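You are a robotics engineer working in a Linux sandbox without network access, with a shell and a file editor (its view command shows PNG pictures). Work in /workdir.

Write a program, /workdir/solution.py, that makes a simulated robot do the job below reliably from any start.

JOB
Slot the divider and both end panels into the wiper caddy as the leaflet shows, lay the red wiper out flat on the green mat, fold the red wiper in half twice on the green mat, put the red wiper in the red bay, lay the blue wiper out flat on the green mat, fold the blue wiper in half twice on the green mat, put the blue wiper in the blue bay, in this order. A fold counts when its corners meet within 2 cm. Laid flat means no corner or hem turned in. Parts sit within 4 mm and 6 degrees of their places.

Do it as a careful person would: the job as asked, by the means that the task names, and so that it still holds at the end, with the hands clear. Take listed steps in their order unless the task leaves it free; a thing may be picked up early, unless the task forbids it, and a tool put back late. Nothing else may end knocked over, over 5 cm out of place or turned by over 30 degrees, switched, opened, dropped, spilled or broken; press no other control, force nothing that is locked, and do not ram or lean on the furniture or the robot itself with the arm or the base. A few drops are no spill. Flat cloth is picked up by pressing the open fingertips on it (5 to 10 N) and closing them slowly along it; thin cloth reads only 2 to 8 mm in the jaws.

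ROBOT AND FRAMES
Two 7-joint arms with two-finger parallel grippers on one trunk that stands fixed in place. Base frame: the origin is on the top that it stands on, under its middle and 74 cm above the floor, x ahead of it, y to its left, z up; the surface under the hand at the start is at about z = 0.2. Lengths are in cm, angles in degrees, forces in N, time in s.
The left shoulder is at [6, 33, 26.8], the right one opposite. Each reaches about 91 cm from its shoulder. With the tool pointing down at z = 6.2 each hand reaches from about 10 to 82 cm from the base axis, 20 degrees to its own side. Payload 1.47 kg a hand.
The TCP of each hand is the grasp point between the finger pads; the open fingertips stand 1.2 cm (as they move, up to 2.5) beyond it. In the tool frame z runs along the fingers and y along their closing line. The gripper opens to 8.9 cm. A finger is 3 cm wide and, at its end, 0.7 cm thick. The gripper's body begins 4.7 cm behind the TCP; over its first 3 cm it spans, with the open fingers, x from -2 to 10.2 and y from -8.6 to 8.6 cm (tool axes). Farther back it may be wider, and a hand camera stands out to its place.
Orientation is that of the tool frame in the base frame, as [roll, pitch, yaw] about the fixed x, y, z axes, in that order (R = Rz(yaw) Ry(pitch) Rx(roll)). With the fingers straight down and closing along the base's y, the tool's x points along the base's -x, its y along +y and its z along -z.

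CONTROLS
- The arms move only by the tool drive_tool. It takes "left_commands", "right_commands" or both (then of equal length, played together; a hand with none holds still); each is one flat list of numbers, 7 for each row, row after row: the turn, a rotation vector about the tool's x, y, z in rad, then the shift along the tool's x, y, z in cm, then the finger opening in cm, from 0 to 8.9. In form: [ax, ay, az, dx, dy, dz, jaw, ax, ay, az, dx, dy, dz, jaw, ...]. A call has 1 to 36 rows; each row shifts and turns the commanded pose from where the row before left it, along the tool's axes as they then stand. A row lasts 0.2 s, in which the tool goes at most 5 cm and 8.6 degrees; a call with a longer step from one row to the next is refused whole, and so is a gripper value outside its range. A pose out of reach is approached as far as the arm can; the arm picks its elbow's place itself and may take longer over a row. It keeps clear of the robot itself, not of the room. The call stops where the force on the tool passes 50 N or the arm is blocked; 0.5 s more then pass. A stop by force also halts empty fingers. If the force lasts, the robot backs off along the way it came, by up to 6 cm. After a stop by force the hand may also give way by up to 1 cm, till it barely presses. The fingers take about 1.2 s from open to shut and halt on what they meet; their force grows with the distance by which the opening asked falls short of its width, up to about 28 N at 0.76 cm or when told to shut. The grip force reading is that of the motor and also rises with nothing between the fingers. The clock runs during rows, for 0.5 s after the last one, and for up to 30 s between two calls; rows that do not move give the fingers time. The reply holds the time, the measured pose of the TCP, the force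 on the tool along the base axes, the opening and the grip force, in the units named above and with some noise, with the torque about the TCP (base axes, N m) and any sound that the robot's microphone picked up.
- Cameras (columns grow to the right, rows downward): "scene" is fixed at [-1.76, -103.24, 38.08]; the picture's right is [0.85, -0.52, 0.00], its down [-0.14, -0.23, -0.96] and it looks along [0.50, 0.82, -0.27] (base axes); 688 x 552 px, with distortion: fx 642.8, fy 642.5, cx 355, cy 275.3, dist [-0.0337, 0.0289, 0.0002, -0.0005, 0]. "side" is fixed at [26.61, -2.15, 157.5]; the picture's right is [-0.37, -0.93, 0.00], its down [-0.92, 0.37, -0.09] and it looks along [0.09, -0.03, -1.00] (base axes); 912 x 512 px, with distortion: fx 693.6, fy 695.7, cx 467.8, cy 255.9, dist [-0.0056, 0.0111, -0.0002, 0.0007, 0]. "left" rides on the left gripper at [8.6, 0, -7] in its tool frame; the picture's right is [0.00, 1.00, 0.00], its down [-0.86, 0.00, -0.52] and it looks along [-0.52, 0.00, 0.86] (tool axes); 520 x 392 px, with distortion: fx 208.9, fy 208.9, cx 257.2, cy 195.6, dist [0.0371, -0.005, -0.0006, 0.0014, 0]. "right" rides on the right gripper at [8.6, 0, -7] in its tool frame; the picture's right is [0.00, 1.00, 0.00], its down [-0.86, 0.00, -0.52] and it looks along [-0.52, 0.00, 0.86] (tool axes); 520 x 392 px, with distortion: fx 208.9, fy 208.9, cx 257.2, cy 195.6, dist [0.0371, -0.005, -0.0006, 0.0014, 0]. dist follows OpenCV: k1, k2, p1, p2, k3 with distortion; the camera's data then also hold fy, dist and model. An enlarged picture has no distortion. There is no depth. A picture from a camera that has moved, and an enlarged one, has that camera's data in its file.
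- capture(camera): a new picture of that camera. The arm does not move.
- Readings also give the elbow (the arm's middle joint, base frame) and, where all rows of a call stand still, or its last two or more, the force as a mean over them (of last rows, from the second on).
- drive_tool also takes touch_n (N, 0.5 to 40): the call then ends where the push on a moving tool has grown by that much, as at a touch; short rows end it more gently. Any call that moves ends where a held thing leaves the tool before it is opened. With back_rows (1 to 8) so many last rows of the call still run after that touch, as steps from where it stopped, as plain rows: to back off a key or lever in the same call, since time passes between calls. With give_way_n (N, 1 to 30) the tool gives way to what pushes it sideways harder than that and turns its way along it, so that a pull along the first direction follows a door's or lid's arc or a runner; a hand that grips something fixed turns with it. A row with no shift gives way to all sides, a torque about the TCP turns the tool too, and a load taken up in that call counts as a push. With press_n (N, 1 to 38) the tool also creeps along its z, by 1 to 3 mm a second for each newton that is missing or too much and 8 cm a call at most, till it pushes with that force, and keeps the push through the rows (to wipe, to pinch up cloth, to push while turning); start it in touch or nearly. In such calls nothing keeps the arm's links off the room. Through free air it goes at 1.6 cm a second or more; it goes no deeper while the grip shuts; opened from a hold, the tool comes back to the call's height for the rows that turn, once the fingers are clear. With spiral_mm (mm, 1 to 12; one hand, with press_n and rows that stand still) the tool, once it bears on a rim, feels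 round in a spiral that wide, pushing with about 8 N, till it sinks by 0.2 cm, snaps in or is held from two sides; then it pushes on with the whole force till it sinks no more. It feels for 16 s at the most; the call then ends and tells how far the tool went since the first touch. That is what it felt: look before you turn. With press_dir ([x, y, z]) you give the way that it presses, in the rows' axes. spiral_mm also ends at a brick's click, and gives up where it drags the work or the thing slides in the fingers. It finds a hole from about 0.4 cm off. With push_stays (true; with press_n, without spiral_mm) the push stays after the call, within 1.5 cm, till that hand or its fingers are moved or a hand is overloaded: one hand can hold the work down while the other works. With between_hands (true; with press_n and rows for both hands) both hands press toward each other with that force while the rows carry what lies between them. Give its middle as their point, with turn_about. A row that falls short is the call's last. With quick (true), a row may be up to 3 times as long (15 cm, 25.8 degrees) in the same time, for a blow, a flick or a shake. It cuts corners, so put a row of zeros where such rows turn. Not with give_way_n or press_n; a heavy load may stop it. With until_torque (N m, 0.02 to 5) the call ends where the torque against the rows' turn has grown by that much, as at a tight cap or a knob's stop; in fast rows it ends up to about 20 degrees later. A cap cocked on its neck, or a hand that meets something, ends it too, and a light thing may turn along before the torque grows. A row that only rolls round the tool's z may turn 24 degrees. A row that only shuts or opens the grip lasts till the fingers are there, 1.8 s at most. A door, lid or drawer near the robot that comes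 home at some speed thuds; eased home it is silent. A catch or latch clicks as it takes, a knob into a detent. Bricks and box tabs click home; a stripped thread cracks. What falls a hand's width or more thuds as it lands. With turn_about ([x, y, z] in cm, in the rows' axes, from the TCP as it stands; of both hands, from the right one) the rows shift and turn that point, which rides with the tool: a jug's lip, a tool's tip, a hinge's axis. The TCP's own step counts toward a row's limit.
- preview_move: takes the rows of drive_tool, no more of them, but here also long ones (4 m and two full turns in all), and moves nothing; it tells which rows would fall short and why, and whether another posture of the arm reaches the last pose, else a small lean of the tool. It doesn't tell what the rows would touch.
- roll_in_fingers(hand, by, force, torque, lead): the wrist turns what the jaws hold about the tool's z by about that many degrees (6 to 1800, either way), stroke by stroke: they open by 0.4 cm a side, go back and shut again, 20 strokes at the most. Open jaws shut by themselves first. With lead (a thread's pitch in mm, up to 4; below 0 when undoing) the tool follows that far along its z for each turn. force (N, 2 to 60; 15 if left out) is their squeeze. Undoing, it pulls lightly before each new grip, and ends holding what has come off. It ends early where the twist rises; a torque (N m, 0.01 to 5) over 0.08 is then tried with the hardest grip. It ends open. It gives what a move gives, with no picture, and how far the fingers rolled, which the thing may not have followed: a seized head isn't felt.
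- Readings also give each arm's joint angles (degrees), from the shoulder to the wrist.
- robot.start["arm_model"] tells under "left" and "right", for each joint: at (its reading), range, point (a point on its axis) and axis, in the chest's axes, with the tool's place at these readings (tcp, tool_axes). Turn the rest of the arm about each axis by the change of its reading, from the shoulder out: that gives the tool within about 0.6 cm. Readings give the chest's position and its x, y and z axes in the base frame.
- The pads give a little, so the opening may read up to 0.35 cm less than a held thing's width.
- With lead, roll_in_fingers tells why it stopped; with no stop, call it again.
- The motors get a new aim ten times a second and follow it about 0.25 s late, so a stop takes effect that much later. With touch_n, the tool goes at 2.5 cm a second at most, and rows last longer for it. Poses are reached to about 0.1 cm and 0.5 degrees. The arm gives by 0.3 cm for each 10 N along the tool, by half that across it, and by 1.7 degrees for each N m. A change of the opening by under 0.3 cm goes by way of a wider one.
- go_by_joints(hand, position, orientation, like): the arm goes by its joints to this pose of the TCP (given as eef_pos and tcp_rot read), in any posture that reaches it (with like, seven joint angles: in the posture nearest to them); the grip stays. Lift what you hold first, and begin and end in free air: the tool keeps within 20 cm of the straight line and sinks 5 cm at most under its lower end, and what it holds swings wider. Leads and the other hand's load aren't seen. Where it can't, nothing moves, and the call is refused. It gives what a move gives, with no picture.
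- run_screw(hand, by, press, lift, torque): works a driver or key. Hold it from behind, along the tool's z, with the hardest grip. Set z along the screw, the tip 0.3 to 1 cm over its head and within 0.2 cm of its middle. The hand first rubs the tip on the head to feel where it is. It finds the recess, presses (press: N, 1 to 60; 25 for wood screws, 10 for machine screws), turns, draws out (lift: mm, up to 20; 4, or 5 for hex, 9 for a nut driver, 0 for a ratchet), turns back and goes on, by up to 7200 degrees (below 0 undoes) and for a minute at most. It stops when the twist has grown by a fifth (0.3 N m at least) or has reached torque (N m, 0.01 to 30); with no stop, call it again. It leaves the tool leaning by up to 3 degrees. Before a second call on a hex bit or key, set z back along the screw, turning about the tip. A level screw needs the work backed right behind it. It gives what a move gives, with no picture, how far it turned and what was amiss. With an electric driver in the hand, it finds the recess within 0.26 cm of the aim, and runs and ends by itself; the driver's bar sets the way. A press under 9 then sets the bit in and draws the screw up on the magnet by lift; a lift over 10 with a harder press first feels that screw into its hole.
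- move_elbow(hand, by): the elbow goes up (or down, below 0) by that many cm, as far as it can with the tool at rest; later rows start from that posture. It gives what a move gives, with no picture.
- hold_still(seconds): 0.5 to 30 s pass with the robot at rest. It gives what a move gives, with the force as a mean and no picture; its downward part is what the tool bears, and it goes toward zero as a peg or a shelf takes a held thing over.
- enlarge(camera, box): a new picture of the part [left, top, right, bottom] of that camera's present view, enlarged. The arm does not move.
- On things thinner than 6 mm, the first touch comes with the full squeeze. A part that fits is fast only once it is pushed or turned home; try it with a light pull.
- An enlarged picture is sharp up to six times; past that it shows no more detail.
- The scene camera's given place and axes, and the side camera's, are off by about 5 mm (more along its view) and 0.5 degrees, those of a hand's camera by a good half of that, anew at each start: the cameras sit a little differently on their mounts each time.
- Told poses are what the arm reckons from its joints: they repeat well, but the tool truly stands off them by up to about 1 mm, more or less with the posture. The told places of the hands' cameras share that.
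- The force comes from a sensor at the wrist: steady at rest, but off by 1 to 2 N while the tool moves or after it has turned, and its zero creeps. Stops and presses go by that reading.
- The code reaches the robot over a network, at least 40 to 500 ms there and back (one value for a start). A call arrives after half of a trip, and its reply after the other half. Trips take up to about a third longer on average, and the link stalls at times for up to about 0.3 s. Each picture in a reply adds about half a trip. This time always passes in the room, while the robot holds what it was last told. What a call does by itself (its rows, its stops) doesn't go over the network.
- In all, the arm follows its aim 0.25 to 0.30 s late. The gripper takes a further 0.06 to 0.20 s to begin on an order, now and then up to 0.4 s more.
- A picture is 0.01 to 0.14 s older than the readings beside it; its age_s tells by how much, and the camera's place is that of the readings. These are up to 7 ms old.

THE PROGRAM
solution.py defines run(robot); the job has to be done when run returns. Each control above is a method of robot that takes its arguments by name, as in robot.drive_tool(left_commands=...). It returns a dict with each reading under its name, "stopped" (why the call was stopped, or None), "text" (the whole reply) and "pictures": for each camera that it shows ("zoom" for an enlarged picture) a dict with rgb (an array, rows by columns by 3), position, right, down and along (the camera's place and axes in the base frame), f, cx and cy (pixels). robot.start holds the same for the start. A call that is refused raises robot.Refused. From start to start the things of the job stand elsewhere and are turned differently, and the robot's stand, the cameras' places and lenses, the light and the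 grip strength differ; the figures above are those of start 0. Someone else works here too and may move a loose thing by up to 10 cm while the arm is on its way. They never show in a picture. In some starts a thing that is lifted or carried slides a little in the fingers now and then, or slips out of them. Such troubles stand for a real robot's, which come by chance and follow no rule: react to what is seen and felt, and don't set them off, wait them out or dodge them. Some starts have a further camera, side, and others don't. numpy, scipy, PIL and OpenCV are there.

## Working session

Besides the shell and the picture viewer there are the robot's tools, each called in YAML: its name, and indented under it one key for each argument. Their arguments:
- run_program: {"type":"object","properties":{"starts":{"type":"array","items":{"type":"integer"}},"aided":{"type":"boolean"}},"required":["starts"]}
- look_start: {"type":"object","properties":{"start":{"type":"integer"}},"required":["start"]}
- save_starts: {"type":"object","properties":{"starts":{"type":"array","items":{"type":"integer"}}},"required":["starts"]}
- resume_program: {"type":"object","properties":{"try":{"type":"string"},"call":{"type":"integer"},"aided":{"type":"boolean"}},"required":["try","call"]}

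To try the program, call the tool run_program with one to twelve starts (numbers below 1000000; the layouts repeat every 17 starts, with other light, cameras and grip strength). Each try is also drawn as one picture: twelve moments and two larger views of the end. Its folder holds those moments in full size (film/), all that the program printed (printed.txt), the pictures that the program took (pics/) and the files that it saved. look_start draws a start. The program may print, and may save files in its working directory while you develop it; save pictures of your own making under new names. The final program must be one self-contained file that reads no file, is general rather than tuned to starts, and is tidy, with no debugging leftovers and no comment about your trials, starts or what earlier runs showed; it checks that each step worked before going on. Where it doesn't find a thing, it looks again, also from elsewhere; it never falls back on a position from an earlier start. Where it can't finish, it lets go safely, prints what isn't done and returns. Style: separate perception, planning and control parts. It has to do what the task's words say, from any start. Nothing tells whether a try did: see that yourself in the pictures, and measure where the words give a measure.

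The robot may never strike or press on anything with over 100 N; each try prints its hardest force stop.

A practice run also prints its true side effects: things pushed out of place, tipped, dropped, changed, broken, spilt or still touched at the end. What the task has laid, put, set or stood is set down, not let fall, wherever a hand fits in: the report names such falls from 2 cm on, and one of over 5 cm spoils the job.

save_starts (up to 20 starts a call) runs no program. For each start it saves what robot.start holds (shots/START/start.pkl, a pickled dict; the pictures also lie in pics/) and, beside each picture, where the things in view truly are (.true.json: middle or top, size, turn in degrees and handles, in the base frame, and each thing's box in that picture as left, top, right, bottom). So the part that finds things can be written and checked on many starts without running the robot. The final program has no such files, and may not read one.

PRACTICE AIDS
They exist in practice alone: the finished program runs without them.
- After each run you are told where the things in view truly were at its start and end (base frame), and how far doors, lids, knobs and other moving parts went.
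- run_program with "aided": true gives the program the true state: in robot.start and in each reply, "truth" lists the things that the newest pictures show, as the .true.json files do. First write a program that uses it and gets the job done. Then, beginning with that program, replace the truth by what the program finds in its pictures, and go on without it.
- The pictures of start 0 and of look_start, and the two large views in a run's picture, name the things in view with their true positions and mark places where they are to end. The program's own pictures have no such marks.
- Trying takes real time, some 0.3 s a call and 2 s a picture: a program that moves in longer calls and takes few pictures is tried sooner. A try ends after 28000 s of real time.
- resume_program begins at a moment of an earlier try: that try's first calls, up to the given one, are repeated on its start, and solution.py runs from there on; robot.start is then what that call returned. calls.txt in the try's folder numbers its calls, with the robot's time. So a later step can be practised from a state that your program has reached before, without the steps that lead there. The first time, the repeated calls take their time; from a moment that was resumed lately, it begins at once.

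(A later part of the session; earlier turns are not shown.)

```bash
cd /workdir && cat src/d_cloth.py src/z_dev.py exp/g1.py
```

```text
# ---------------------------------------------------------------- perception: wipers

STEP = 0.25
CLOTH_TOP = 0.45


def patch(middle, u, along_span, across_span, step=0.15):
    """A grid of points round a place, with its rows along a direction."""
    a, b = np.meshgrid(np.arange(*along_span, step), np.arange(*across_span, step), indexing="ij")
    return middle + a[..., None] * u + b[..., None] * across(u)


class Surface:
    """The shading of a wiper in a picture. It shows rucks, and where one layer ends on another."""

    def __init__(self, view, border):
        scale = view.focal[0] / view.eye[2]
        mask = cv2.fillPoly(np.zeros(view.rgb.shape[:2], np.uint8), [np.int32(border)], 1)
        self.view, self.shade = view, np.log(view.rgb.sum(-1) + 30)
        self.depth = np.float32(ndimage.distance_transform_edt(mask) / scale)
        self.edges = ndimage.gaussian_gradient_magnitude(self.shade, max(1.0, 0.12 * scale)) * scale
        self.grain = float(np.percentile(self.edges[mask > 0], 25))

    def at(self, image, xy):
        return self.view.sample(image, self.view.project(lift(xy, CLOTH_TOP)))

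    def clutter(self, xy):
        """How strong the edges among these points are, above the grain: near 0 on one smooth layer."""
        edges = self.at(self.edges, xy)[self.at(self.depth, xy) > 0.45]
        return max(0.0, float(np.percentile(edges, 96)) - 3 * self.grain) if edges.size > 5 else 1.0

    def seam(self, corner, u, inward, span, depth):
        """How far inward from a corner the edge of an upper layer runs along the side that leaves it by u, or 0."""
        t, d = np.arange(*span, 0.1)[:, None, None], np.arange(-0.3, depth + 0.3, 0.05)[:, None]
        slopes = np.linspace(-0.24, 0.24, 9)[:, None, None, None]
        points = corner + t * u + (d + slopes * (t - span[0])) * inward
        dark = 2.2 ** 2 * ndimage.gaussian_filter1d(self.at(self.shade, points), 2.2, order=2)
        line = np.percentile(np.where(self.at(self.depth, points) > 0.3, dark, 0.0), 35, axis=1).max(0)
        return float(next(iter(d[(line == ndimage.maximum_filter1d(line, 13)) & (line > 0.012), 0]), 0.0))


@dataclass
class Corner:
    """A tip of an outline. Its arms point away from it, forward and backward along the outline."""
    index: int
    point: np.ndarray
    forward: np.ndarray
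    backward: np.ndarray
    roughness: float
    clutter: float

    @property
    def angle(self):
        return float((heading(self.backward) - heading(self.forward)) % 360)

    @property
    def inward(self):
        return along(heading(self.forward) + self.angle / 2)

    @property
    def doubt(self):
        """Near 0 for a square, crisp and smooth tip such as a corner of the cloth itself."""
        return max((self.angle - 93) / 13, (80 - self.angle) / 60, 0.0) + min(self.roughness, 0.6) + min(self.clutter, 0.8)


class Outline:
    """A wiper's silhouette on the table, counter-clockwise in even steps."""

    def __init__(self, view, border):
        points = view.ground(border, CLOTH_TOP)
        if cv2.contourArea(np.float32(points), oriented=True) < 0:
            points = points[::-1]
        points = ndimage.gaussian_filter1d(points, 0.8, axis=0, mode="wrap")
        closed = np.concatenate([points, points[:1]])
        way = np.concatenate([[0], np.cumsum(norm(np.diff(closed, axis=0)))])
        stations = np.arange(0, way[-1], STEP)
        self.points = np.stack([np.interp(stations, way, closed[:, k]) for k in (0, 1)], -1)
        self.middle, self.cover = (points.min(0) + points.max(0)) / 2, area_of(points) / WIPER ** 2
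        self.whole = bool(view.shows(lift(points, CLOTH_TOP), margin=3).all())
        self.surface = Surface(view, border)

    def stretch(self, start, end):
        return self.points[np.arange(start, end + 1) % len(self.points)]

    def between(self, a, b):
        return self.stretch(a.index, a.index + (b.index - a.index) % len(self.points))

    def corner(self, index, arm=3.0):
        n, tip = int(arm / STEP), self.points[index]
        arms = self.stretch(index + 2, index + n), self.stretch(index - n, index - 2)
        lines = [fit_line(points) for points in arms]
        lines = [(p, d * np.sign((p - tip) @ d)) for p, d in lines]
        roughness = max(np.abs((points - p) @ across(d)).max() for points, (p, d) in zip(arms, lines))
        point = crossing(*lines) if abs(lines[0][1] @ across(lines[1][1])) > 0.2 else tip
        blunt = norm(point - tip)
        return Corner(index, point if blunt < 0.5 else tip, lines[0][1], lines[1][1],
                      roughness + max(0.0, min(blunt, 1.5) - 0.25),
                      self.surface.clutter(patch(tip, lines[0][1], (-2.2, 2.2), (-2.2, 2.2))))

    def corners(self, widest=140):
        """The convex tips."""
        turn = sum(wrap(heading(np.roll(self.points, -n, 0) - self.points)
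                        - heading(self.points - np.roll(self.points, n, 0))) for n in (3, 7)) / 2
        peaks = (turn == ndimage.maximum_filter1d(turn, 13, mode="wrap")) & (turn > 30)
        return [c for c in map(self.corner, np.flatnonzero(peaks)) if c.angle < widest]

    def farthest(self, direction, near=None, within=6.0):
        """The corner that stands out most in a direction, if need be among the points near a place."""
        reach = self.points @ direction
        if near is not None:
            reach = np.where(norm(self.points - near) < within, reach, -np.inf)
            if not np.isfinite(reach.max()):
                raise Trouble("the wiper is not where it was laid")
        return self.corner(int(reach.argmax()))

    def box(self, angle):
        """The four corners of a roughly oblong outline, counter-clockwise from the near right one."""
        return [self.farthest(along(angle + turn)) for turn in (225, 315, 45, 135)]

    def turn(self):
        return float(wrap(cv2.minAreaRect(np.float32(self.points))[2], 90))


def find_wiper(view, colour, allowed):
    """The largest patch of the colour whose middle is at an allowed place, or None."""
    mask = cv2.morphologyEx(np.uint8(view.tint(colour) > TINT_LEAST[colour]), cv2.MORPH_CLOSE, np.ones((3, 3)))
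    found = [(border, view.ground(border, CLOTH_TOP))
             for border in blobs(cv2.morphologyEx(mask, cv2.MORPH_OPEN, np.ones((2, 2))), 150)]
    found = [(area_of(points), border) for border, points in found if area_of(points) > 25 and allowed(np.median(points, 0))]
    return Outline(view, max(found, key=lambda item: item[0])[1]) if found else None


@dataclass
class Sheet:
    """An outline read as a wiper lying open. Side k (right, far, left, near) follows corner k."""
    corners: list
    frame: Frame
    cover: float
    shortfall: float
    dents: np.ndarray
    rucks: np.ndarray

    @property
    def points(self):
        return np.array([corner.point for corner in self.corners])

    @property
    def size(self):
        """Its mean length along x and along y."""
        return np.abs(self.frame.into(self.points)).mean(0) * 2

    @property
    def fault(self):
        """How far a corner or a side is from where a flat square has it, at the worst."""
        return max(self.shortfall, float(self.dents.max()), 22 * (1 - self.cover))

    @property
    def open(self):
        """It lies spread, though a hem may be rolled or rucked."""
        return self.cover > 0.81 and self.dents.max() < 2.6 and self.shortfall < 3.2


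def read_sheet(outline):
    corners = outline.box(outline.turn())
    points = np.array([c.point for c in corners])
    square = np.array([[-1, -1], [1, -1], [1, 1], [-1, 1]]) * WIPER / 2
    frame = Frame(points.mean(0), float(np.mean(wrap(heading(points - points.mean(0)) - heading(square)))))
    dents, rucks = [], []
    for a, b in zip(corners, corners[1:] + corners[:1]):
        u = unit(b.point - a.point)
        dents.append(np.abs((outline.between(a, b) - a.point) @ across(u)).max())
        rucks.append(outline.surface.clutter(patch((a.point + b.point) / 2, u, (-8.0, 8.0), (-1.0, 4.0))))
    return Sheet(corners, frame, outline.cover, float(norm(frame.out(square) - points).max()), np.array(dents), np.array(rucks))


def likely_corners(outline, trail, skip):
    """The tips, those first that are most likely corners of the cloth; what trailed in a lay is one."""
    def doubt(tip):
        offset = tip.point - outline.middle
        return tip.doubt - norm(offset) / 4 - (0 if trail is None else offset @ trail)

    tips = sorted(outline.corners(), key=doubt) or [outline.farthest(np.array([1.0, 0.0]))]
    skip %= len(tips)
    return tips[skip:] + tips[:skip]


def tip_pairs(outline, trail, hung_from):
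    """Pairs of tips to hang the wiper from next, as (doubt, first, second, whether a hem joins them), best first.

    The tip that trailed in the last lay is a corner of the cloth. A wiper that hung from one tip is furled,
    so it is next hung from its two ends; then a hem joins the trailing tip to either of these.
    """
    tips, found = outline.corners(), []
    if len(tips) < 2 or (trail is None and outline.cover < 0.42):
        return []
    trail = np.zeros(2) if trail is None else trail
    tail = max(tips, key=lambda tip: tip.point @ trail - tip.doubt / 2)
    furled = hung_from == "tip" and outline.cover < 0.5
    for a, b in itertools.permutations(tips, 2):
        length, edge = norm(b.point - a.point), outline.between(a, b)
        sure = length > 17 and max(a.doubt, b.doubt) < 0.4
        if 13 < length < WIPER + 2 and len(edge) * STEP < 1.5 * length and (sure or not furled):
            bulge = ((edge - a.point) @ -across(unit(b.point - a.point))).max()
            behind = sorted((tail.point - tip.point) @ trail for tip in (a, b))
            found.append((bulge / 1.5 + abs(WIPER - 0.5 - length) / 7 + (min(a.doubt, 3) + min(b.doubt, 3)) / 1.8
                          + max(0.0, behind[0] - 1.5) / 2 + behind[1] / 20, a, b, True))
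    for side in (1, -1) if hung_from == "ends" else ():
        end = max(tips, key=lambda tip: side * tip.point @ across(trail) - tip.doubt)
        if norm(end.point - tail.point) > 12 and (tail.point - end.point) @ trail > 4:
            found.append((0.6 + end.doubt / 2, *(tail, end)[::side], True))
    head = max(tips, key=lambda tip: norm(tip.point - tail.point) - tip.doubt / 2)
    if hung_from == "tip" and norm(head.point - tail.point) > 21:
        found.append((4.0, tail, head, False))
    return sorted((pair for pair in found if pair[0] < (4.5 if trail.any() else 2.5)), key=lambda pair: pair[0])


@dataclass
class Stack:
    """Where the layers of a folded wiper end at one corner: the lowest, the outermost and the uppermost."""
    lowest: np.ndarray
    outer: np.ndarray
    upper: np.ndarray

    @property
    def spread(self):
        return max(norm(a - b) for a, b in itertools.combinations((self.lowest, self.outer, self.upper), 2))


def read_stack(outline, landed, frame):
    """The stack over a corner that landed at a known place; the frame's x leads from that end to the fold."""
    ways = frame.axes * [[1], [-np.sign(frame.into(landed)[1])]]
    near = (outline.points[norm(outline.points - landed) < 5.5] - landed) @ ways.T
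    if len(near) < 12:
        raise Trouble("the wiper is not where it was laid")
    edges = np.array([np.percentile(near[near[:, 1 - k] < np.percentile(near[:, 1 - k], 20) + 3.5, k], 20) for k in (0, 1)])
    outer = landed + edges @ ways
    short = outline.surface.seam(outer, ways[1], ways[0], (1.8, 5.5), 3.8)
    narrow = outline.surface.seam(outer, ways[0], ways[1], (short + 0.8, short + 3.8), 2.4)
    return Stack(landed, outer, outer + np.array([short, narrow]) @ ways)


def is_label(outline, bay):
    """Whether an outline in a bay is that of the bay's own label."""
    return bool((np.abs(np.abs(bay.into(outline.points)).max(0) - LABEL_HALF) < 0.6).all())


def lies_folded(outline, bay, enough):
    """Whether an outline lies within a bay and is a square of half a wiper's side."""
    sides = np.array(cv2.minAreaRect(np.float32(outline.points))[1])
    return bool(np.abs(bay.into(outline.points)).max() < 10.0 and (np.abs(sides - WIPER / 2 - 0.5) < enough + 1.0).all())


# ---- development harness
import builtins, pickle, time, traceback
np.set_printoptions(precision=2, suppress=True, linewidth=200)
_log = open('log.txt', 'w'); DATA = []; STATE = {}; CALLS = []
def log(*a): builtins.print('%6.1f' % STATE['job'].rig.reply['t'] if 'job' in STATE else '', *a, file=_log, flush=True)
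def r1(v): return np.round(np.asarray(v, float), 1).tolist()
def r2(v): return np.round(np.asarray(v, float), 2).tolist()
def true(name):
    T = STATE.get('truth') or []
    return [t for t in (T['things'] if isinstance(T, dict) else T) if t['name'] == name]
def tc(colour):
    t = true(colour + ' wiper')
    return np.array(t[0]['own_corners']) if t else None
def tcs(colour):
    t = true(colour + ' wiper')
    if not t: return 'unseen'
    C = np.array(t[0]['own_corners']); D = norm(C[:, None] - C)
    return f"TRUE {r1(C)} open {t[0]['lies_open']} top {t[0]['top_z']} sides {r1([D[i, (i + 1) % 4] for i in range(4)])} max {D.max():.1f}"
class Spy:
    def __init__(s, robot): s.r = robot; s.start = robot.start; s.Refused = robot.Refused; s.n = 0
    def __getattr__(s, k):
        def f(**kw):
            try: r = getattr(s.r, k)(**kw)
            except s.Refused as e: log('      REFUSED', k, str(e)[:150]); raise
            if k in ('capture', 'enlarge'):
                STATE['truth'] = r.get('truth'); p = next(iter(r['pictures'].values())); s.n += 1
                rig = STATE['job'].rig
                DATA.append(dict(n=s.n, hand=kw['camera'], tag=STATE.get('tag'), t=rig.reply['t'], at={h: rig.at[h].copy() for h in HANDS}, err=rig.errors.get(kw['camera']), truth=r.get('truth'),
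                                 pic={**p, 'rgb': cv2.imencode('.jpg', p['rgb'][..., ::-1], [1, 95, cv2.IMWRITE_JPEG_SAMPLING_FACTOR, cv2.IMWRITE_JPEG_SAMPLING_FACTOR_444])[1]}))
            elif k == 'preview_move':
                if 'fall short' in r['text']: log('      preview:', r['text'][:120].replace('\n', ' '))
            else:
                if k == 'go_by_joints': log('      joints', kw['hand'][0], r1(r[kw['hand'] + '_joint angles']), f"{r['t'] - STATE['job'].rig.reply['t']:.1f}s")
                if k == 'drive_tool': CALLS.append((STATE.get('tag'), {a: b for a, b in kw.items() if 'commands' not in a}, {a: b for a, b in r.items() if a not in ('pictures', 'truth', 'text')}))
                x = [l for l in r['text'].split('\n') if not l.startswith(('t:', 'left_', 'right_', 'chest', 'left joints', 'right joints', 'truth', 'head pan', 'stops so far')) and 'changed by as much' not in l]
                if x: log('      !', ' | '.join(x)[:220])
            return r
        return f
def traced(cls, name, after=None):
    f = getattr(cls, name)
    def g(self, *a, **k):
        old = STATE.get('tag'); STATE['tag'] = name if cls is Job else old
        if cls is Job and not after: log('>', name, *[x for x in a if isinstance(x, (str, int, float))])
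        try: r = f(self, *a, **k)
        except Trouble as e: log('  TROUBLE in', name, e); raise
        finally: STATE['tag'] = old
        if after: log(' ', name, after(self, a, r))
        return r
    setattr(cls, name, g)
def gaps(colour):
    C = tc(colour)
    if C is None: return 'GAPS ?'
    D = norm(C[:, None] - C); return f"GAPS {r1(sorted(D[np.triu_indices(4, 1)]))}"
def _see(self, a, o):
    s = read_sheet(o); past = STATE.get('past')
    DATA[-1].update(outline=o.points, colour=a[0], trail=past and past.trail, stage=STATE.get('stage'), end=STATE.get('end'))
    return (f"#{DATA[-1]['n']} {DATA[-1]['hand'][0]} cover {s.cover:.3f} fault {s.fault:.1f} dent {r1(s.dents)} ruck {r2(s.rucks)} size {r1(s.size)} mat {self.table.on_mat(o):.2f}\n         {tcs(a[0])}")
def _ins(self, a, p):
    T = true('caddy ' + p.kind)
    if not T: return f'{p.score:.2f}'
    k = min(T, key=lambda t: norm(np.array(t['centre'][:2]) - p.frame.origin))
    return f"#{DATA[-1]['n']} {a[0]} {p.score:.2f} err {r2(Frame(np.array(k['centre'][:2]), k['yaw']).into(p.frame.origin))} {wrap(p.frame.angle - k['yaw'], 180):.1f} yaw {a[2]:.0f}"
traced(Job, 'survey', lambda s, a, r: f"{r2(s.table.caddy.origin)} {s.table.caddy.angle:.2f} {({h: r2(e) for h, e in s.rig.errors.items()})}")
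traced(Job, 'look_over_mat', lambda s, a, r: f"{r1(s.table.mat.frame.origin)} {s.table.mat.frame.angle:.1f} room {s.table.spot()[1]:.1f} spot {r1(s.table.spot()[0].origin)} {[(p.kind, r2(p.score), r1(p.frame.origin)) for p in s.loose]}")
traced(Job, 'see_wiper', _see); traced(Job, 'inspect', _ins)
traced(Job, 'plan_transfer', lambda s, a, r: r and f"{r[0]} {r[1]} pick {r1(r[2][:4])} place {r1(r[3][-1][:4])}")
_mp = measure_panel
def measure_panel(view, panel):
    r = STATE['mp'] = _mp(view, panel); return r
def _seated(s, a, r):
    g = seated(s.table, *a); m = STATE['mp']; T = true('caddy ' + a[0]); C = true('wiper caddy')
    k = min(T, key=lambda t: norm(np.array(t['centre'][:2]) - g.frame.origin)) if T else None
    return f"#{DATA[-1]['n']} {r} score {m.score:.2f} off {r2(m.frame.origin - g.frame.origin)} {m.frame.angle - g.frame.angle:.1f} caddy {r2(s.table.caddy.origin)} {s.table.caddy.angle:.1f} TRUE {C and (C[0]['centre'], C[0]['yaw'])} {k and (k['centre'], k['yaw'], k['tilt'])}"
traced(Job, 'is_seated', _seated)
traced(Rig, 'slot_panel', lambda s, a, r: f"{r} {r2(s.at[a[0]][2] - a[1][-1][2] - 1)}")
def _off(p):
    C = tc(STATE['colour']); return r1(norm(C[:, :2] - p).min()) if C is not None else '?'
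traced(Job, 'landed_corners', lambda s, a, r: f"#{DATA[-1]['n']} {r1([c.point for c in r])} off {[_off(c.point) for c in r]}")
traced(Job, 'choose_fold', lambda s, a, r: f"frame {r1(r[1].origin)} {r[1].angle:.0f} {({h: (p.splay, round(winding(h, r[0].grips()[h]))) for h, p in r[0].pinches.items()})}")
traced(Job, 'stroke', lambda s, a, r: f"{r} {[(r1(p), r1(d)) for p, d in a[0]]}")
traced(Job, 'bay_content', lambda s, a, r: f"RESULT bay #{DATA[-1]['n']} {r and r1(cv2.minAreaRect(np.float32(r.points))[1])} {r and r1(np.abs(s.table.bay(a[0]).into(r.points)).max(0))} {gaps(a[0])} {tcs(a[0])}")
traced(Job, 'find_caddy_again', lambda s, a, r: f"{r2(s.table.caddy.origin)} {s.table.caddy.angle:.1f}")
def before(cls, name, fn):
    f = getattr(cls, name)
    def g(self, *a, **k): fn(self, *a); return f(self, *a, **k)
    setattr(cls, name, g)
before(Job, 'lay_from_pair', lambda s, c, P, hem, past: log(f"  pair {'H' if hem else 'D'} at {r1([p.place for p in P])} off {[_off(p.place) for p in P]} w {[p.width for p in P]} lays {past.hem_lays}"))
before(Job, 'slide', lambda s, c, sheet, past: STATE.update(past=past))
before(Job, 'flatten', lambda s, c: STATE.update(past=None, colour=c, stage=0, end=None))
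before(Job, 'true_up', lambda s, c, end, landed, *a: STATE.update(end=(end.origin, end.angle, landed)))
before(Job, 'fold_once', lambda s, *a: STATE.update(stage=1))
before(Job, 'fold_again', lambda s, *a: STATE.update(stage=2))
before(Job, 'stow', lambda s, *a: STATE.update(stage=3))
before(Job, 'hang', lambda s, hold, frame, most, *a: log('   hang turn', round(hold.turn(frame)), r1(a)))
_rs = read_stack
def read_stack(outline, landed, frame):
    k = _rs(outline, landed, frame); C = tc(STATE['colour']); t = ''
    if C is not None:
        C = C[norm(C[:, :2] - landed) < 7]; C = C[np.argsort(C[:, 2])]; t = r1(np.c_[(C[:, :2] - landed) @ frame.axes.T, C[:, 2]])
    log(f"  stack{STATE['stage']} spread {k.spread:.1f} upper {r1((k.upper - landed) @ frame.axes.T)} outer {r1((k.outer - landed) @ frame.axes.T)} size {r1(np.ptp(frame.into(outline.points), axis=0))} true {t} {gaps(STATE['colour'])}")
    return k
for _n in ('insert', 'clear_round', 'lay_from_tip', 'flatten', 'fold_once', 'fold_again', 'true_up', 'stow', 'unstow', 'let_go'): traced(Job, _n)
traced(Rig, 'empty_handed', lambda s, a, r: ' '.join(f"{h[0]} {'MISS' if h in r else 'ok'} {s.opening(h):.2f};" for h in a[0]))
traced(Rig, 'tauten', lambda s, a, r: f"{r:.1f} gap {norm(s.at['left'][:2] - s.at['right'][:2]):.1f}")
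def peek(label, at=None, half=14):
    job = STATE['job']; rig = job.rig; v = View(rig.robot.start['pictures']['scene']); old = STATE.get('tag'); STATE['tag'] = label
    at = np.mean([rig.at[h][:3] for h in HANDS], 0) - [0, 0, 3] if at is None else np.array(at, float)
    u, w = v.project(at); r = half * v.focal[0] / norm(at - v.eye); u = np.clip(u, r, 687 - r); w = np.clip(w, .8 * r, 551 - .8 * r)
    rig.robot.enlarge(camera='scene', box=[int(u - r), int(w - .8 * r), int(u + r), int(w + .8 * r)]); STATE['tag'] = old
    log('   peek', label, f"#{DATA[-1]['n']}", tcs(STATE['colour']))
def handpeek(label, h):
    old = STATE.get('tag'); STATE['tag'] = label; STATE['job'].rig.view(h, [150, 140, 370, 306]); STATE['tag'] = old
    log('   peek', label, f"#{DATA[-1]['n']}", tcs(STATE['colour']))
STARTS = {1257.18: 0, 1232.08: 1, 1211.96: 2, 1226.53: 3, 1345.01: 4, 1314.85: 5, 1108.65: 6, 1046.91: 7, 1377.31: 8, 929.67: 9, 1156.95: 10, 1314.57: 11, 1606.28: 12, 1325.99: 13, 1399.92: 14, 1312.35: 15, 1419.73: 16, 1679.01: 17, 1322.64: 18, 1720.66: 19, 1134.21: 20, 1384.76: 21, 1345.09: 22, 1609.22: 23, 1734.38: 24, 1341.41: 25, 1318.41: 26, 1402.23: 27, 1306.52: 28, 1126.08: 29, 1153.59: 30, 1371.22: 31, 1175.08: 32, 1373.84: 33}
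def start_number(job):
    P = job.rig.robot.start['pictures']; return STARTS.get(round(P['scene']['f'] + P['scene']['position'][0] * 7 + P['left']['f'] * 3, 2), 0)
T0 = time.time()
def late(limit): return time.time() - T0 > limit
_init = Job.__init__
def __init(self, robot): STATE['job'] = self; _init(self, robot)
Job.__init__ = __init
_run = run
def run(robot):
    t0 = time.time()
    try: _run(Spy(robot))
    except Exception: log(traceback.format_exc())
    log('end; real', round(time.time() - t0))
    pickle.dump(DATA, open('data.pkl', 'wb')); pickle.dump(CALLS, open('calls.pkl', 'wb'))
LIMIT = 3300
def _late(s, *a):
    if late(LIMIT) and STATE.get('stage') == 0: raise TimeoutError
before(Job, 'see_wiper', _late)
def _variant(s, colour):
    global HEMS_SWEEP, CREASE_SWEEP, SECOND_FOLD
    n = start_number(s) + (colour == 'blue')
    if n % 2:
        HEMS_SWEEP, CREASE_SWEEP = ((-0.6, 3.7, 3.2), (1.8, 3.7, 5.0), (3.7, 3.7, 6.0)), ((0.6, 3.9, 0.0), (2.2, 3.9, 0.0), (3.7, 3.7, 0.0))
        SECOND_FOLD = replace(SECOND_FOLD, held=3.4, opening=4.6)
    else:
        HEMS_SWEEP, CREASE_SWEEP = ((-0.6, 4.8, 3.2), (2.4, 4.8, 5.0), (4.8, 4.8, 6.0)), ((0.8, 4.8, 0.0), (2.8, 4.8, 0.0), (4.8, 4.8, 0.0))
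        SECOND_FOLD = replace(SECOND_FOLD, held=4.5, opening=5.7)
    log('VARIANT', colour, 'short' if n % 2 else 'long')
before(Job, 'put_away', _variant)
def _lifted(s, colour, hold, frame, width, doubling):
    if STATE['stage'] == 2:
        h = next(iter(hold.pinches)); s.rig.shift(HANDS, z=7.0, speed=2.0); handpeek('lifted', h); C = tc(colour)
        if C is not None:
            C = C[np.argsort(norm(C[:, :2] - s.rig.at[h][:2]))[:2]]
            log('  LIFT', 'hem', r2(s.rig.opening(h)), 'crease', r2(s.rig.opening(OTHER[h])), 'corners', r1(np.c_[hold.frame.into(C[:, :2]), C[:, 2]]), 'gap', r1(norm(C[0] - C[1])))
before(Job, 'double_over', _lifted)
def _iron(s, outward, width, pull):
    if STATE['stage'] == 2: handpeek('down', next(iter(outward))); log('     ', gaps(STATE['colour']))
before(Rig, 'smooth_out', _iron)
```

```bash
cd /workdir && ls -lt --time-style=+%H:%M exp | head -50; ls -ld --time-style=+%H:%M runs/* | awk '{print $6,$7}' | sed 's/runs\///' | awk '{k=substr($2,1,3); c[k]++; t[k]=$1; n[k]=$2} END{for(k in c) print k,c[k],t[k],n[k]}' | sort; which gcc g++ cc clang; ls runs/031_start7; cat tools/mk.sh
```

```text
total 96
-rw-r--r-- 1 agent agent 1458 18:01 g1.py
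-rw-r--r-- 1 agent agent 2098 17:29 k1.py
-rw-r--r-- 1 agent agent 5650 16:36 f4.py
-rw-r--r-- 1 agent agent 4092 15:13 f3.py
-rw-r--r-- 1 agent agent 3560 13:53 f2.py
-rw-r--r-- 1 agent agent   81 13:19 p1.py
-rw-r--r-- 1 agent agent  136 12:05 f1.py
-rw-r--r-- 1 agent agent 2322 09:16 e16.py
-rw-r--r-- 1 agent agent 3706 08:49 e15.py
-rw-r--r-- 1 agent agent 2958 08:25 e14.py
-rw-r--r-- 1 agent agent 2296 08:19 e13.py
-rw-r--r-- 1 agent agent  889 08:12 e12.py
-rw-r--r-- 1 agent agent 2375 07:23 e11.py
-rw-r--r-- 1 agent agent 1542 07:14 e10.py
-rw-r--r-- 1 agent agent 1429 07:02 e9.py
-rw-r--r-- 1 agent agent 1653 06:56 e8.py
-rw-r--r-- 1 agent agent 1269 06:53 e6.py
-rw-r--r-- 1 agent agent 1161 06:42 e7.py
-rw-r--r-- 1 agent agent 1296 06:33 e5.py
-rw-r--r-- 1 agent agent  833 06:25 e4.py
-rw-r--r-- 1 agent agent 1633 06:20 e3.py
-rw-r--r-- 1 agent agent 1382 06:17 e2.py
-rw-r--r-- 1 agent agent 1016 06:14 e1.py
002 1 06:12 002_start0
003 1 06:16 003_start0
004 1 06:19 004_start4
005 1 06:24 005_start0
006 1 06:30 006_start0
007 6 06:34 007_start7
008 1 06:41 008_start0
009 1 06:52 009_start0
010 1 06:56 010_start0
011 1 07:00 011_start0
012 1 07:12 012_start0
013 1 07:17 013_start0
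014 1 07:27 014_start0
015 1 07:45 015_start0
016 1 08:17 016_start0
017 1 08:23 017_start0
018 1 08:32 018_start0
019 1 08:46 019_start0
020 1 08:48 020_start0
021 1 08:56 021_start0
022 1 09:28 022_start0
025 12 12:15 025_start9
026 12 13:27 026_start9
027 12 14:26 027_start9
028 12 16:04 028_start9
029 12 17:05 029_start9
030 1 17:32 030_start0
031 12 19:13 031_start9
calls.pkl
calls.txt
data.pkl
film
film.png
log.txt
pics
printed.txt
solution.py
cd /workdir; cat src/[a-h]_*.py src/z_dev.py exp/$1.py > solution.py; cat src/[a-h]_*.py > /tmp/m.py; python -c "
import ast,sys; ast.parse(open('solution.py').read()); sys.path.insert(0,'/tmp'); import m; print('ok')"; datewhich: no gcc in (/usr/local/sbin:/usr/local/bin:/usr/sbin:/usr/bin:/sbin:/bin)
which: no g++ in (/usr/local/sbin:/usr/local/bin:/usr/sbin:/usr/bin:/sbin:/bin)
which: no cc in (/usr/local/sbin:/usr/local/bin:/usr/sbin:/usr/bin:/sbin:/bin)
which: no clang in (/usr/local/sbin:/usr/local/bin:/usr/sbin:/usr/bin:/sbin:/bin)
```

```bash
cd /workdir && for e in e9 e10 e11 e13 e14 e15 e16; do echo "== $e"; cut -c1-170 exp/$e.py | head -40; done | head -190; for r in 014 015 016 017 018 019 020 021 022; do echo $r $(wc -l < runs/${r}_start0/calls.txt) $(tail -1 runs/${r}_start0/calls.txt | cut -c1-60); done
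```

```text
== e9
def run(robot):
    g=Rig(robot); C=cloth(g)[:,:2]; Y={'left':270,'right':-270}
    un=lambda v:v/np.linalg.norm(v)
    e=un(C[0]-C[3])
    src={'left':(C[0]+C[1])/2-3*e,'right':(C[3]+C[2])/2+3*e}
    g.move(**{h:P(*src[h],15,Y[h],jaw=3) for h in Y})
    pinch(g,{h:(*src[h],Y[h]) for h in Y})
    g.move(**{h:g.rel(h,dz=16) for h in Y},speed=2); cloth(g); zoom(g,'scene',[40,-3,9],18)
    g.move(**{h:[P(x,src[h][1],z,Y[h],jaw=0) for x,z in ((46,18),(45,15.5),(40,11),(33,5),(31,3.4))] for h in Y},speed=1.5)
    g.show('over'); cloth(g); zoom(g,'scene',[40,-3,2],18)
    g.move(**{h:g.rel(h,jaw=3) for h in Y}); g.move(**{h:g.rel(h,dz=10) for h in Y}); C=cloth(g)[:,:2]; zoom(g,'scene',[40,-3,2],18)
    g.move(left=P(30,30,25,200),right=pitched(38,-10,22,-270,20)); g.cap('right')
    h='right'; g.move(right=P(38,-3,12,-180))
    for w,F,k in ((4,7,8),(4,14,1),(7,7,1),(7,12,10),(4,25,1)):
        C=cloth(g)[:,:2]; b=C.mean(0)-[5.5,0]; print('TRIAL',w,F,k)
        g.move(right=P(*b,6,-180,jaw=w),rows=4)
        g.move(right=g.rel(h,dz=-4.5),touch_n=3,speed=.5)
        g.move(right=g.rel(h),rows=3,press_n=F); g.show(' pressed')
        g.move(right=g.rel(h,jaw=0,dz=-.01),rows=k,press_n=F); g.show(' shut')
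        g.move(right=g.rel(h,dz=4),speed=1.5); g.show(' lift'); zoom(g,'scene',[*b,3],14); g.cap('right')
        g.move(right=g.rel(h,dz=-3.5),speed=1.5); g.move(right=g.rel(h,jaw=w)); g.move(right=g.rel(h,dz=4))
== e10
def run(robot):
    g=Rig(robot); C=cloth(g)[:,:2]; Y={'left':270,'right':-270}
    un=lambda v:v/np.linalg.norm(v)
    e=un(C[0]-C[3]); m=un(C[1]+C[2]-C[0]-C[3])
    src={'left':C[0]-2.3*e,'right':C[3]+2.3*e}; dst={'left':C[1]-2.3*e-1.8*m,'right':C[2]+2.3*e-2.3*m}
    g.move(**{h:P(*src[h],15,Y[h],jaw=3) for h in Y})
    sweep(g,{h:(src[h],m,Y[h]) for h in Y}); zoom(g,'scene',[*src['right'],2],5)
    src={h:g.cmd[h][:2].copy() for h in Y}
    ts=np.linspace(0,np.pi,9)[1:]
    f=lambda ts:{h:[P(*(src[h]+(dst[h]-src[h])*(1-np.cos(t))/2),3.0+.7*t/np.pi+9*np.sin(t),Y[h],jaw=0) for t in ts] for h in Y}
    g.move(**f(ts[:3]),speed=2); g.show('mid'); zoom(g,'scene',[32,-8,6],12); g.move(**f(ts[3:]),speed=2)
    g.show('over'); cloth(g); zoom(g,'scene',[44,-10,2],10)
    g.move(**{h:g.rel(h,jaw=3) for h in Y}); g.move(**{h:g.rel(h,dz=10) for h in Y}); C=cloth(g)[:,:2]; zoom(g,'scene',[40,-3,2],18)
    g.move(left=P(30,30,25,200),right=pitched(38,-10,22,-270,20)); g.cap('right')
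    h='right'; g.move(right=P(40,-14,12,-360))
    for kw in (dict(),dict(w=5,depth=3.3,r0=5,r1=10),dict(r0=8,r1=12)):
        C=cloth(g)[:,:2]; e=un(C[0]+C[1]-C[2]-C[3]); m=np.array([e[1],-e[0]]); b=(C[2]+C[3])/2-5*m; print('TRIAL',kw)
        sweep(g,{h:(b,e,-360+np.degrees(np.arctan2(m[1],m[0])))},**kw); zoom(g,'scene',[*b,2],8)
        g.move(right=g.rel(h,dz=4,dy=1),speed=1.5); g.show(' lift'); zoom(g,'scene',[*b,3],10); cloth(g)
        g.move(right=g.rel(h,dz=-3.5,dy=-1.5),speed=1.5); g.move(right=g.rel(h,jaw=4)); g.move(right=g.rel(h,dz=4))
== e11
def run(robot):
    g=Rig(robot); C=cloth(g)[:,:2]; Y={'left':270,'right':-270}; S={'left':1,'right':-1}
    un=lambda v:v/np.linalg.norm(v)
    e=un(C[0]-C[3]); m=un(C[1]+C[2]-C[0]-C[3])
    src={'left':C[0]-2.0*e+2.4*m,'right':C[3]+2.0*e+2.4*m}
    g.move(**{h:P(*src[h],15,Y[h],jaw=3) for h in Y})
    pinch(g,{h:(*src[h],Y[h]) for h in Y})
    d=np.linalg.norm(src['left']-src['right'])/2; yc=-3
    path=lambda pts:{h:[P(x,yc+S[h]*d,z,Y[h],jaw=0) for x,z in pts] for h in Y}
    g.move(**path([(30,12),(33,24),(30,30),(22,30)]),speed=2.5)
    g.move(left=g.rel('left',dy=2),right=g.rel('right',dy=-2),speed=.3,touch_n=2); g.show('stretch'); cloth(g,cam='scene'); zoom(g,'scene',[24,-3,16],20)
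    d=(g.cmd['left'][1]-g.cmd['right'][1])/2-.2
    g.move(**path([(22,27.5),(26,25),(31,23),(42,12.5)]),speed=1.5); C=cloth(g)[:,:2]; zoom(g,'scene',[35,-3,6],18)
    e=un(C[1]-C[2]); m=np.array([e[1],-e[0]]); mid=(C[1]+C[2])/2+2.4*m; yaw=np.degrees(np.arctan2(m[1],m[0]))
    g.move(**{h:[P(*(mid+S[h]*d*e+a*m),z,Y[h]+yaw,jaw=0) for a,z in ((7,12),(2.5,8),(0,4.5),(0,3.2))] for h in Y},speed=1.5); g.show('over'); cloth(g); zoom(g,'scene',[33
    g.move(**{h:g.rel(h,jaw=3) for h in Y},rows=3); g.move(**{h:g.rel(h,dz=10) for h in Y}); C=cloth(g)[:,:2]; zoom(g,'scene',[35,-3,2],16)
    g.move(left=P(30,30,25,200),right=pitched(33,-10,22,-270,20)); g.cap('right')
    # second fold
    g.move(right=P(35,-35,25,-180)); h='left'
    e=un(C[0]+C[1]-C[2]-C[3]); m=np.array([e[1],-e[0]]); b=(C[0]+C[1])/2+6.3*m; yaw=180+np.degrees(np.arctan2(m[1],m[0]))
    g.move(left=P(*b,12,yaw,jaw=5)); sweep(g,{h:(b,-e,yaw)},w=5,depth=3.3,r0=5,r1=10)
    g.move(left=g.rel(h,dz=4,dy=-1),speed=1.5); g.show('lift'); cloth(g); g.cap(h); x0=b[0]
    g.move(left=[P(x0,y,z,180,jaw=0) for y,z in ((2,15),(2,26),(5,31),(14,31))],speed=2.5); cloth(g,cam='scene'); zoom(g,'scene',[x0,14,16],20)
    g.move(left=[P(x0,y,z,180,jaw=0) for y,z in ((14,28.5),(10,26),(5,24),(-6,13.5))],speed=1.5); C=cloth(g)[:,:2]; zoom(g,'scene',[x0,0,6],14)
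    t=(C[2]+C[3])/2+[6.3,-1.8]
    g.move(left=[P(t[0],t[1]-a,z,180,jaw=0) for a,z in ((7,13),(2.5,9),(0,5.5),(0,3.8))],speed=1.5); g.show('over'); cloth(g); zoom(g,'scene',[x0,2,2],12)
    g.move(left=g.rel(h,jaw=4.5),rows=3); g.move(left=g.rel(h,dz=10)); cloth(g); zoom(g,'scene',[x0,2,2],12)
    g.move(left=pitched(x0+2,4,18,180,20)); g.cap(h)
== e13
def run(robot):
    g=Rig(robot); C=cloth(g)[:,:2]; Y={'left':270,'right':-270}; S={'left':1,'right':-1}; yc=-3
    e=un(C[0]-C[3]); m=un(C[1]+C[2]-C[0]-C[3])
    src={'left':C[0]-.8*e+2.0*m,'right':C[3]+.8*e+2.0*m}
    g.move(**{h:P(*src[h],12,Y[h],jaw=2.4) for h in Y})
    grab(g,{h:(*src[h],Y[h]) for h in Y},w=2.4,pre={h:(*(S[h]*.4*e),0) for h in Y})
    d=np.linalg.norm(g.cmd['left'][:2]-g.cmd['right'][:2])/2
    path=lambda pts:{h:[P(x,yc+S[h]*d,z,Y[h],jaw=0) for x,z in pts] for h in Y}
    g.move(**path([(32,14),(44,30),(50,30)]),speed=2.5); d=taut(g)-.15; cloth(g,cam='scene'); zoom(g,'scene',[48,-3,16],20)
    g.move(**path([(50,27.5),(47,25.5),(43,23),(29,8),(25.5,4.5),(24.5,3.2)]),speed=1.5); cloth(g)
    g.move(**{h:g.rel(h) for h in Y},rows=3,press_n=3)
    g.move(**{h:g.rel(h,dx=-1.2,jaw=2.4) for h in Y},rows=5,press_n=3); g.move(**{h:g.rel(h,dz=8) for h in Y}); C=cloth(g)[:,:2]; zoom(g,'scene',[37,-3,2],18)
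    # midline fold
    e=un(C[0]+C[1]-C[2]-C[3]); src={'left':(C[0]+C[1])/2-1.0*e,'right':(C[3]+C[2])/2+1.0*e}
    grab(g,{h:(*src[h],Y[h]) for h in Y},w=3)
    d=np.linalg.norm(src['left']-src['right'])/2
    g.move(**path([(38,10),(40,18),(47,18)]),speed=2); d=taut(g)-.1; cloth(g,cam='scene'); zoom(g,'scene',[46,-3,10],16)
    g.move(**path([(47,14.5),(44,13.5),(38,11),(31,5),(29.5,3.6)]),speed=1.2); cloth(g)
    g.move(**{h:g.rel(h,jaw=2) for h in Y},rows=4); g.move(**{h:g.rel(h,dz=10) for h in Y}); C=cloth(g)[:,:2]; zoom(g,'scene',[37,-3,2],16)
    g.move(left=P(30,30,25,200),right=pitched(36,-10,20,-270,20)); g.cap('right')
    # one-hand centre pinch
    h='right'; e=un(C[0]+C[1]-C[2]-C[3]); m=np.array([e[1],-e[0]]); b=C.mean(0)-m*11.2; yaw=-180+np.degrees(np.arctan2(m[1],m[0]))
    g.move(right=P(*b,10,yaw,jaw=6)); g.cap(h); grab(g,{h:(*b,yaw)},w=6,z=2.6,n=10)
    g.move(right=g.rel(h,dz=4),speed=1.5); cloth(g); zoom(g,'scene',[36,-3,4],14); g.cap(h)
    g.move(right=P(b[0]+3,-3,24,yaw,jaw=0),speed=1.5); cloth(g,cam='scene'); zoom(g,'scene',[*b,14],14); g.cap(h)
    g.move(right=[P(b[0]+3,y,z,yaw,jaw=0) for y,z in ((6,23),(6,18),(2,16),(-4,12),(-11,6),(-13,4))],speed=1.2)
    g.move(right=g.rel(h,jaw=3),rows=4); g.move(right=g.rel(h,dz=10)); cloth(g); zoom(g,'scene',[36,-6,2],12)
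    g.move(right=pitched(36,-6,16,-180,20)); g.cap(h)
== e14
def run(robot):
    g=Rig(robot); C=cloth(g)[:,:2]; Y={'left':270,'right':-270}; S={'left':1,'right':-1}; yc=-3
    g.move(right=P(35,-25,25,-270))
    g.move(left=P(46,9,14,270,jaw=.6)); tug(g,'left',C[1]+[-1.3,-1.2],(1.3,.9),270); C=cloth(g)[:,:2]
    tug(g,'left',C[0]+[1.2,-1.4],(-1.0,.8),270); C=cloth(g)[:,:2]; zoom(g,'scene',[37,-3,2],18)
    e=un(C[0]+C[1]-C[2]-C[3]); m=un(C[1]+C[2]-C[0]-C[3]); a=np.degrees(np.arctan2(m[1],m[0]))
    src={'left':(C[0]+C[1])/2-1.4*e+m,'right':(C[3]+C[2])/2+1.4*e+m}
    grab(g,{h:(*src[h],Y[h]+a) for h in Y},w=3.2,n=8)
    d=np.linalg.norm(src['left']-src['right'])/2
    path=lambda pts:{h:[P(x,yc+S[h]*d,z,Y[h],jaw=0) for x,z in pts] for h in Y}
    g.move(**path([(38,10),(40,18.5),(47,18.5)]),speed=2); d=taut(g)-.1; cloth(g,cam='scene')
    g.move(**path([(47,15),(44,14),(38,11),(32,5),(30.5,3.6)]),speed=1.2); cloth(g)
    g.move(**{h:g.rel(h,jaw=2) for h in Y},rows=4); g.move(**{h:g.rel(h,dz=10) for h in Y}); C=cloth(g)[:,:2]; zoom(g,'scene',[37,-3,2],16)
    g.move(left=P(30,25,25,0),right=pitched(30,-3,20,-180,20)); O=outline(g.cap('right'),C.mean(0))
    e=un(C[0]+C[1]-C[2]-C[3]); m=np.array([e[1],-e[0]]); c=C.mean(0); u=(O-c)@e; v=(O-c)@m; mid=abs(u)<3
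    sp,ed=v[mid].min(),v[mid].max(); print('spine',sp,'edge',ed,'ends',u.min(),u.max())
    a=np.degrees(np.arctan2(m[1],m[0])); off=.5
    src={'left':c+(sp+1.9)*m+off*e,'right':c+(ed-1.3)*m+off*e}; Y={'left':0,'right':-180}; S={'left':-1,'right':1}
    g.move(**{h:P(*src[h],12,Y[h]+a,*lean(m,-7*S[h])*-1,jaw=5) for h in Y})
    grab(g,{h:(*src[h],Y[h]+a,*lean(m,7*S[h])) for h in Y},w=5,n=10); zoom(g,'scene',[37,-3,2],12)
    d=np.linalg.norm(src['left']-src['right'])/2
    path=lambda pts:{h:[P(36+S[h]*d,y,z,Y[h],0,7*S[h],jaw=0) for y,z in pts] for h in Y}
    g.move(**path([(-3,10),(-1,18.5),(6,18.5)]),speed=2); d=taut(g)-.1; cloth(g,cam='scene'); zoom(g,'scene',[36,6,10],12)
    g.move(**path([(6,14.5),(3,13.5),(-3,11),(-9,5.5),(-10.5,4)]),speed=1.2); cloth(g)
    g.move(**{h:g.rel(h,jaw=3) for h in Y},rows=4); g.move(**{h:g.rel(h,dz=10) for h in Y}); C=cloth(g)[:,:2]; zoom(g,'scene',[36,-4,2],11)
    g.move(left=P(25,30,25,0),right=pitched(30,-4,18,-180,20)); O=outline(g.cap('right'),[36,-4]); h='right'
    k=O[abs(O[:,0]-O[:,0].mean())<2]; b=np.array([(O[:,0].min()+O[:,0].max())/2,k[:,1].min()]); print('spine2',b,O.min(0),O.max(0))
    sweep(g,{h:(b,np.array([0,1.]),-180)},w=5,depth=4,r0=3,r1=5,keep=.6)
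    g.move(right=[P(b[0],b[1]+6,12,-180,jaw=0),P(b[0],b[1]+6,24,-180,jaw=0)],speed=1.5); g.show('hang'); cloth(g,cam='scene'); zoom(g,'scene',[b[0],b[1]+6,16],12)
    g.move(right=[P(32.6,-25,24,-180,jaw=0),P(32.6,-34.5,21,-180,jaw=0)],speed=2.5)
    g.move(right=[P(32.6,y,z,-180,jaw=0) for y,z in ((-34.5,15),(-37,14),(-42,11),(-46,6.5),(-47,4.4))],speed=1.2); cloth(g)
    g.move(right=g.rel(h,jaw=2.5,dy=.4),rows=4); g.move(right=g.rel(h,dz=14)); cloth(g)
    g.move(right=pitched(28,-41,20,-180,20)); g.cap(h)
== e15
def run(robot):
    g=Rig(robot); C=cloth(g)[:,:2]; Y={'left':270,'right':-270}; S={'left':1,'right':-1}; yc=-8
    e=un(C[0]-C[3]); m=np.array([e[1],-e[0]]); a=np.degrees(np.arctan2(m[1],m[0]))
    src={'left':C[0]-1.8*e+2.5*m,'right':C[3]+1.8*e+2.5*m}
    g.move(**{h:P(*src[h],10,Y[h]+a,jaw=3) for h in Y})
    grab(g,{h:(*src[h],Y[h]+a) for h in Y},w=3.2,n=1)
    d=np.linalg.norm(src['left']-src['right'])/2
    path=lambda pts:{h:[P(x,yc+S[h]*d,z,Y[h],jaw=0) for x,z in pts] for h in Y}
    g.move(**path([(30,12),(33,24),(30,30),(21,30)]),speed=2.5); d=taut(g)-.1; cloth(g,cam='scene')
    g.move(**path([(21,27.3),(25,25.3),(36,22),(46.5,12.5)]),speed=1.5); C=cloth(g)[:,:2]; g.cap('left'); g.cap('right')
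    e=un(C[1]-C[2]); m=np.array([e[1],-e[0]]); mid=(C[1]+C[2])/2+3.8*m; yaw=np.degrees(np.arctan2(m[1],m[0]))
    g.move(**{h:[P(*(mid+S[h]*d*e+a*m),z,Y[h]+yaw,jaw=0) for a,z in ((7,12),(2.5,8),(0,4.5),(0,3.2))] for h in Y},speed=1.5); g.show('over'); cloth(g)
    g.move(**{h:g.rel(h) for h in Y},rows=3,press_n=4); g.move(**{h:g.rel(h,*(-1.5*m),jaw=3) for h in Y},rows=10,press_n=4); g.show('open'); g.move(**{h:g.rel(h,dz=10) fo
    g.move(left=P(30,25,25,0),right=pitched(30,yc+6,20,-180,20)); O=outline(g.cap('right'),C.mean(0))
    e=un(C[0]+C[1]-C[2]-C[3]); m=np.array([e[1],-e[0]]); c=(C[0]+C[1])/2; u=(O-c)@e; v=(O-c)@m; end=u>-4
    print('strip',v[end].min(),v[end].max(),u.max()); a=np.degrees(np.arctan2(m[1],m[0]))
    top=max(C[0]@e,C[1]@e)-c@e
    Y={'left':0,'right':-180}; S={'left':-1,'right':1}; L=None
    g.move(left=P(28,20,14,0,jaw=4.5),right=P(44,-8,14,-180,jaw=4.5))
    for D in (9,10,11):
        for l0,l1 in ((0,0),(0,10),(0,18),(0,25),(5,20),(10,10)):
            t=ok(g,left=[P(30,4,14,0,0,-l0,4.5),P(30,4,4,0,0,-l0,4.5)],right=[P(30+D,4,14,-180,0,l1,4.5),P(30+D,4,4,-180,0,l1,4.5)]); print(D,l0,l1,t[:150].replace(chr(10
    T={'left':np.zeros(2),'right':lean(m,22)}
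    E={'left':(c+1.7*m+top*e,-e,a,T['left']),'right':(c+(v[end].max()-1.0)*m+top*e,-e,a-180,T['right'])}
    g.move(**{h:P(*E[h][0],12,E[h][2],*T[h],jaw=4.5) for h in Y})
    sweep2(g,E); g.cap('left')
    d=np.linalg.norm(g.cmd['left'][:2]-g.cmd['right'][:2])/2
    path=lambda pts:{h:[P(36+S[h]*d,y,z,Y[h],0,22*(h=='right'),jaw=0) for y,z in pts] for h in Y}
    g.move(**path([(-1,10),(-3,24),(0,30.5),(12,30.5)]),speed=2); d=taut(g,1.5,1.5)-.1; cloth(g,cam='scene'); zoom(g,'scene',[36,12,15],18)
    g.move(**path([(12,27.8),(8,25.8),(-2,22.5),(-12,13)]),speed=1.5); C=cloth(g)[:,:2]; g.cap('left')
    t=(C[2]+C[3])/2+[1.7,-1.2]
    g.move(**{h:[P(t[0]+(h=='right')*2*d,t[1]-a,z,Y[h],0,22*(h=='right'),jaw=0) for a,z in ((7,12.5),(2.5,8.5),(0,5),(0,4))] for h in Y},speed=1.5); g.show('over'); cloth
    g.move(**{h:g.rel(h,jaw=4) for h in Y},rows=5); g.move(**{h:g.rel(h,dz=10) for h in Y}); C=cloth(g)[:,:2]; zoom(g,'scene',[36,0,2],11)
    g.move(left=P(25,30,25,0),right=pitched(30,-2,16,-180,20)); O=outline(g.cap('right'),[36,-2]); h='right'
    k=O[abs(O[:,0]-O[:,0].mean())<2]; b=np.array([(O[:,0].min()+O[:,0].max())/2,k[:,1].min()]); print('spine2',b,O.min(0),O.max(0))
    sweep2(g,{h:(b,np.array([0,1.]),-180,np.zeros(2))},w=5.2,depth=4)
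    g.move(right=[P(b[0],b[1]+1,6,-180,jaw=0),P(32.6,-25,7,-180,jaw=0),P(32.6,-29,10.5,-180,jaw=0),P(32.6,-35,10.5,-180,jaw=0)],speed=1.5); cloth(g); zoom(g,'scene',[32,-
    g.move(right=[P(32.6,y,z,-180,jaw=0) for y,z in ((-42,9),(-47,7),(-47.3,4.6))],speed=1.2); g.show('in'); cloth(g)
    g.move(right=g.rel(h,jaw=3,dy=.8),rows=4); g.move(right=g.rel(h,dz=14)); cloth(g)
    g.move(right=pitched(27,-41,18,-180,20)); g.cap(h)
== e16
def run(robot):
    g=Rig(robot); C=cloth(g)[:,:2]; Z=np.zeros(2)
    e=un(C[0]+C[1]-C[2]-C[3]); m=np.array([e[1],-e[0]]); a=np.degrees(np.arctan2(m[1],m[0]))
    h='right'; g.move(right=P(30,-18,14,-180,jaw=5.5)); g.move(right=P(30,-18,14,a,jaw=5.5))
    E={h:(C[2]+2*m,e,a,Z)}; deep(g,E,h); p=g.cmd[h].copy()
    g.move(right=g.rel(h,dz=5,dy=1),speed=1.5); cloth(g); peek(g,h)
    p[2]=3.3; p[4:6]=0; g.move(right=p,speed=1.5); peek(g,h); spread(g,{h:-e},3.6); C=cloth(g)[:,:2]; peek(g,h)
    c=(C[0]+C[1])/2; top=C[1]@e-c@e
    Y={'left':0,'right':-180}; S={'left':-1,'right':1}; T={'left':Z,'right':lean(m,20)}
    g.move(left=P(28,20,14,0,jaw=5.5),right=P(44,-8,14,-180,jaw=3.2))
    E={'left':(c+2*m+top*e,-e,a,T['left']),'right':(c+12.9*m+top*e,-e,a-180,T['right'])}
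    g.move(**{h:P(*E[h][0],12,E[h][2],*T[h],jaw=4.5) for h in Y})
    deep(g,E,'left','right')
014 174 174 232.6 s capture
015 219 219 255.7 s capture
016 219 219 271.3 s capture
017 184 184 263.8 s capture
018 192 192 271.2 s capture
019 204 204 291.2 s capture
020 171 171 228.6 s drive_tool
021 221 221 284.2 s capture
022 234 234 323.3 s capture
```

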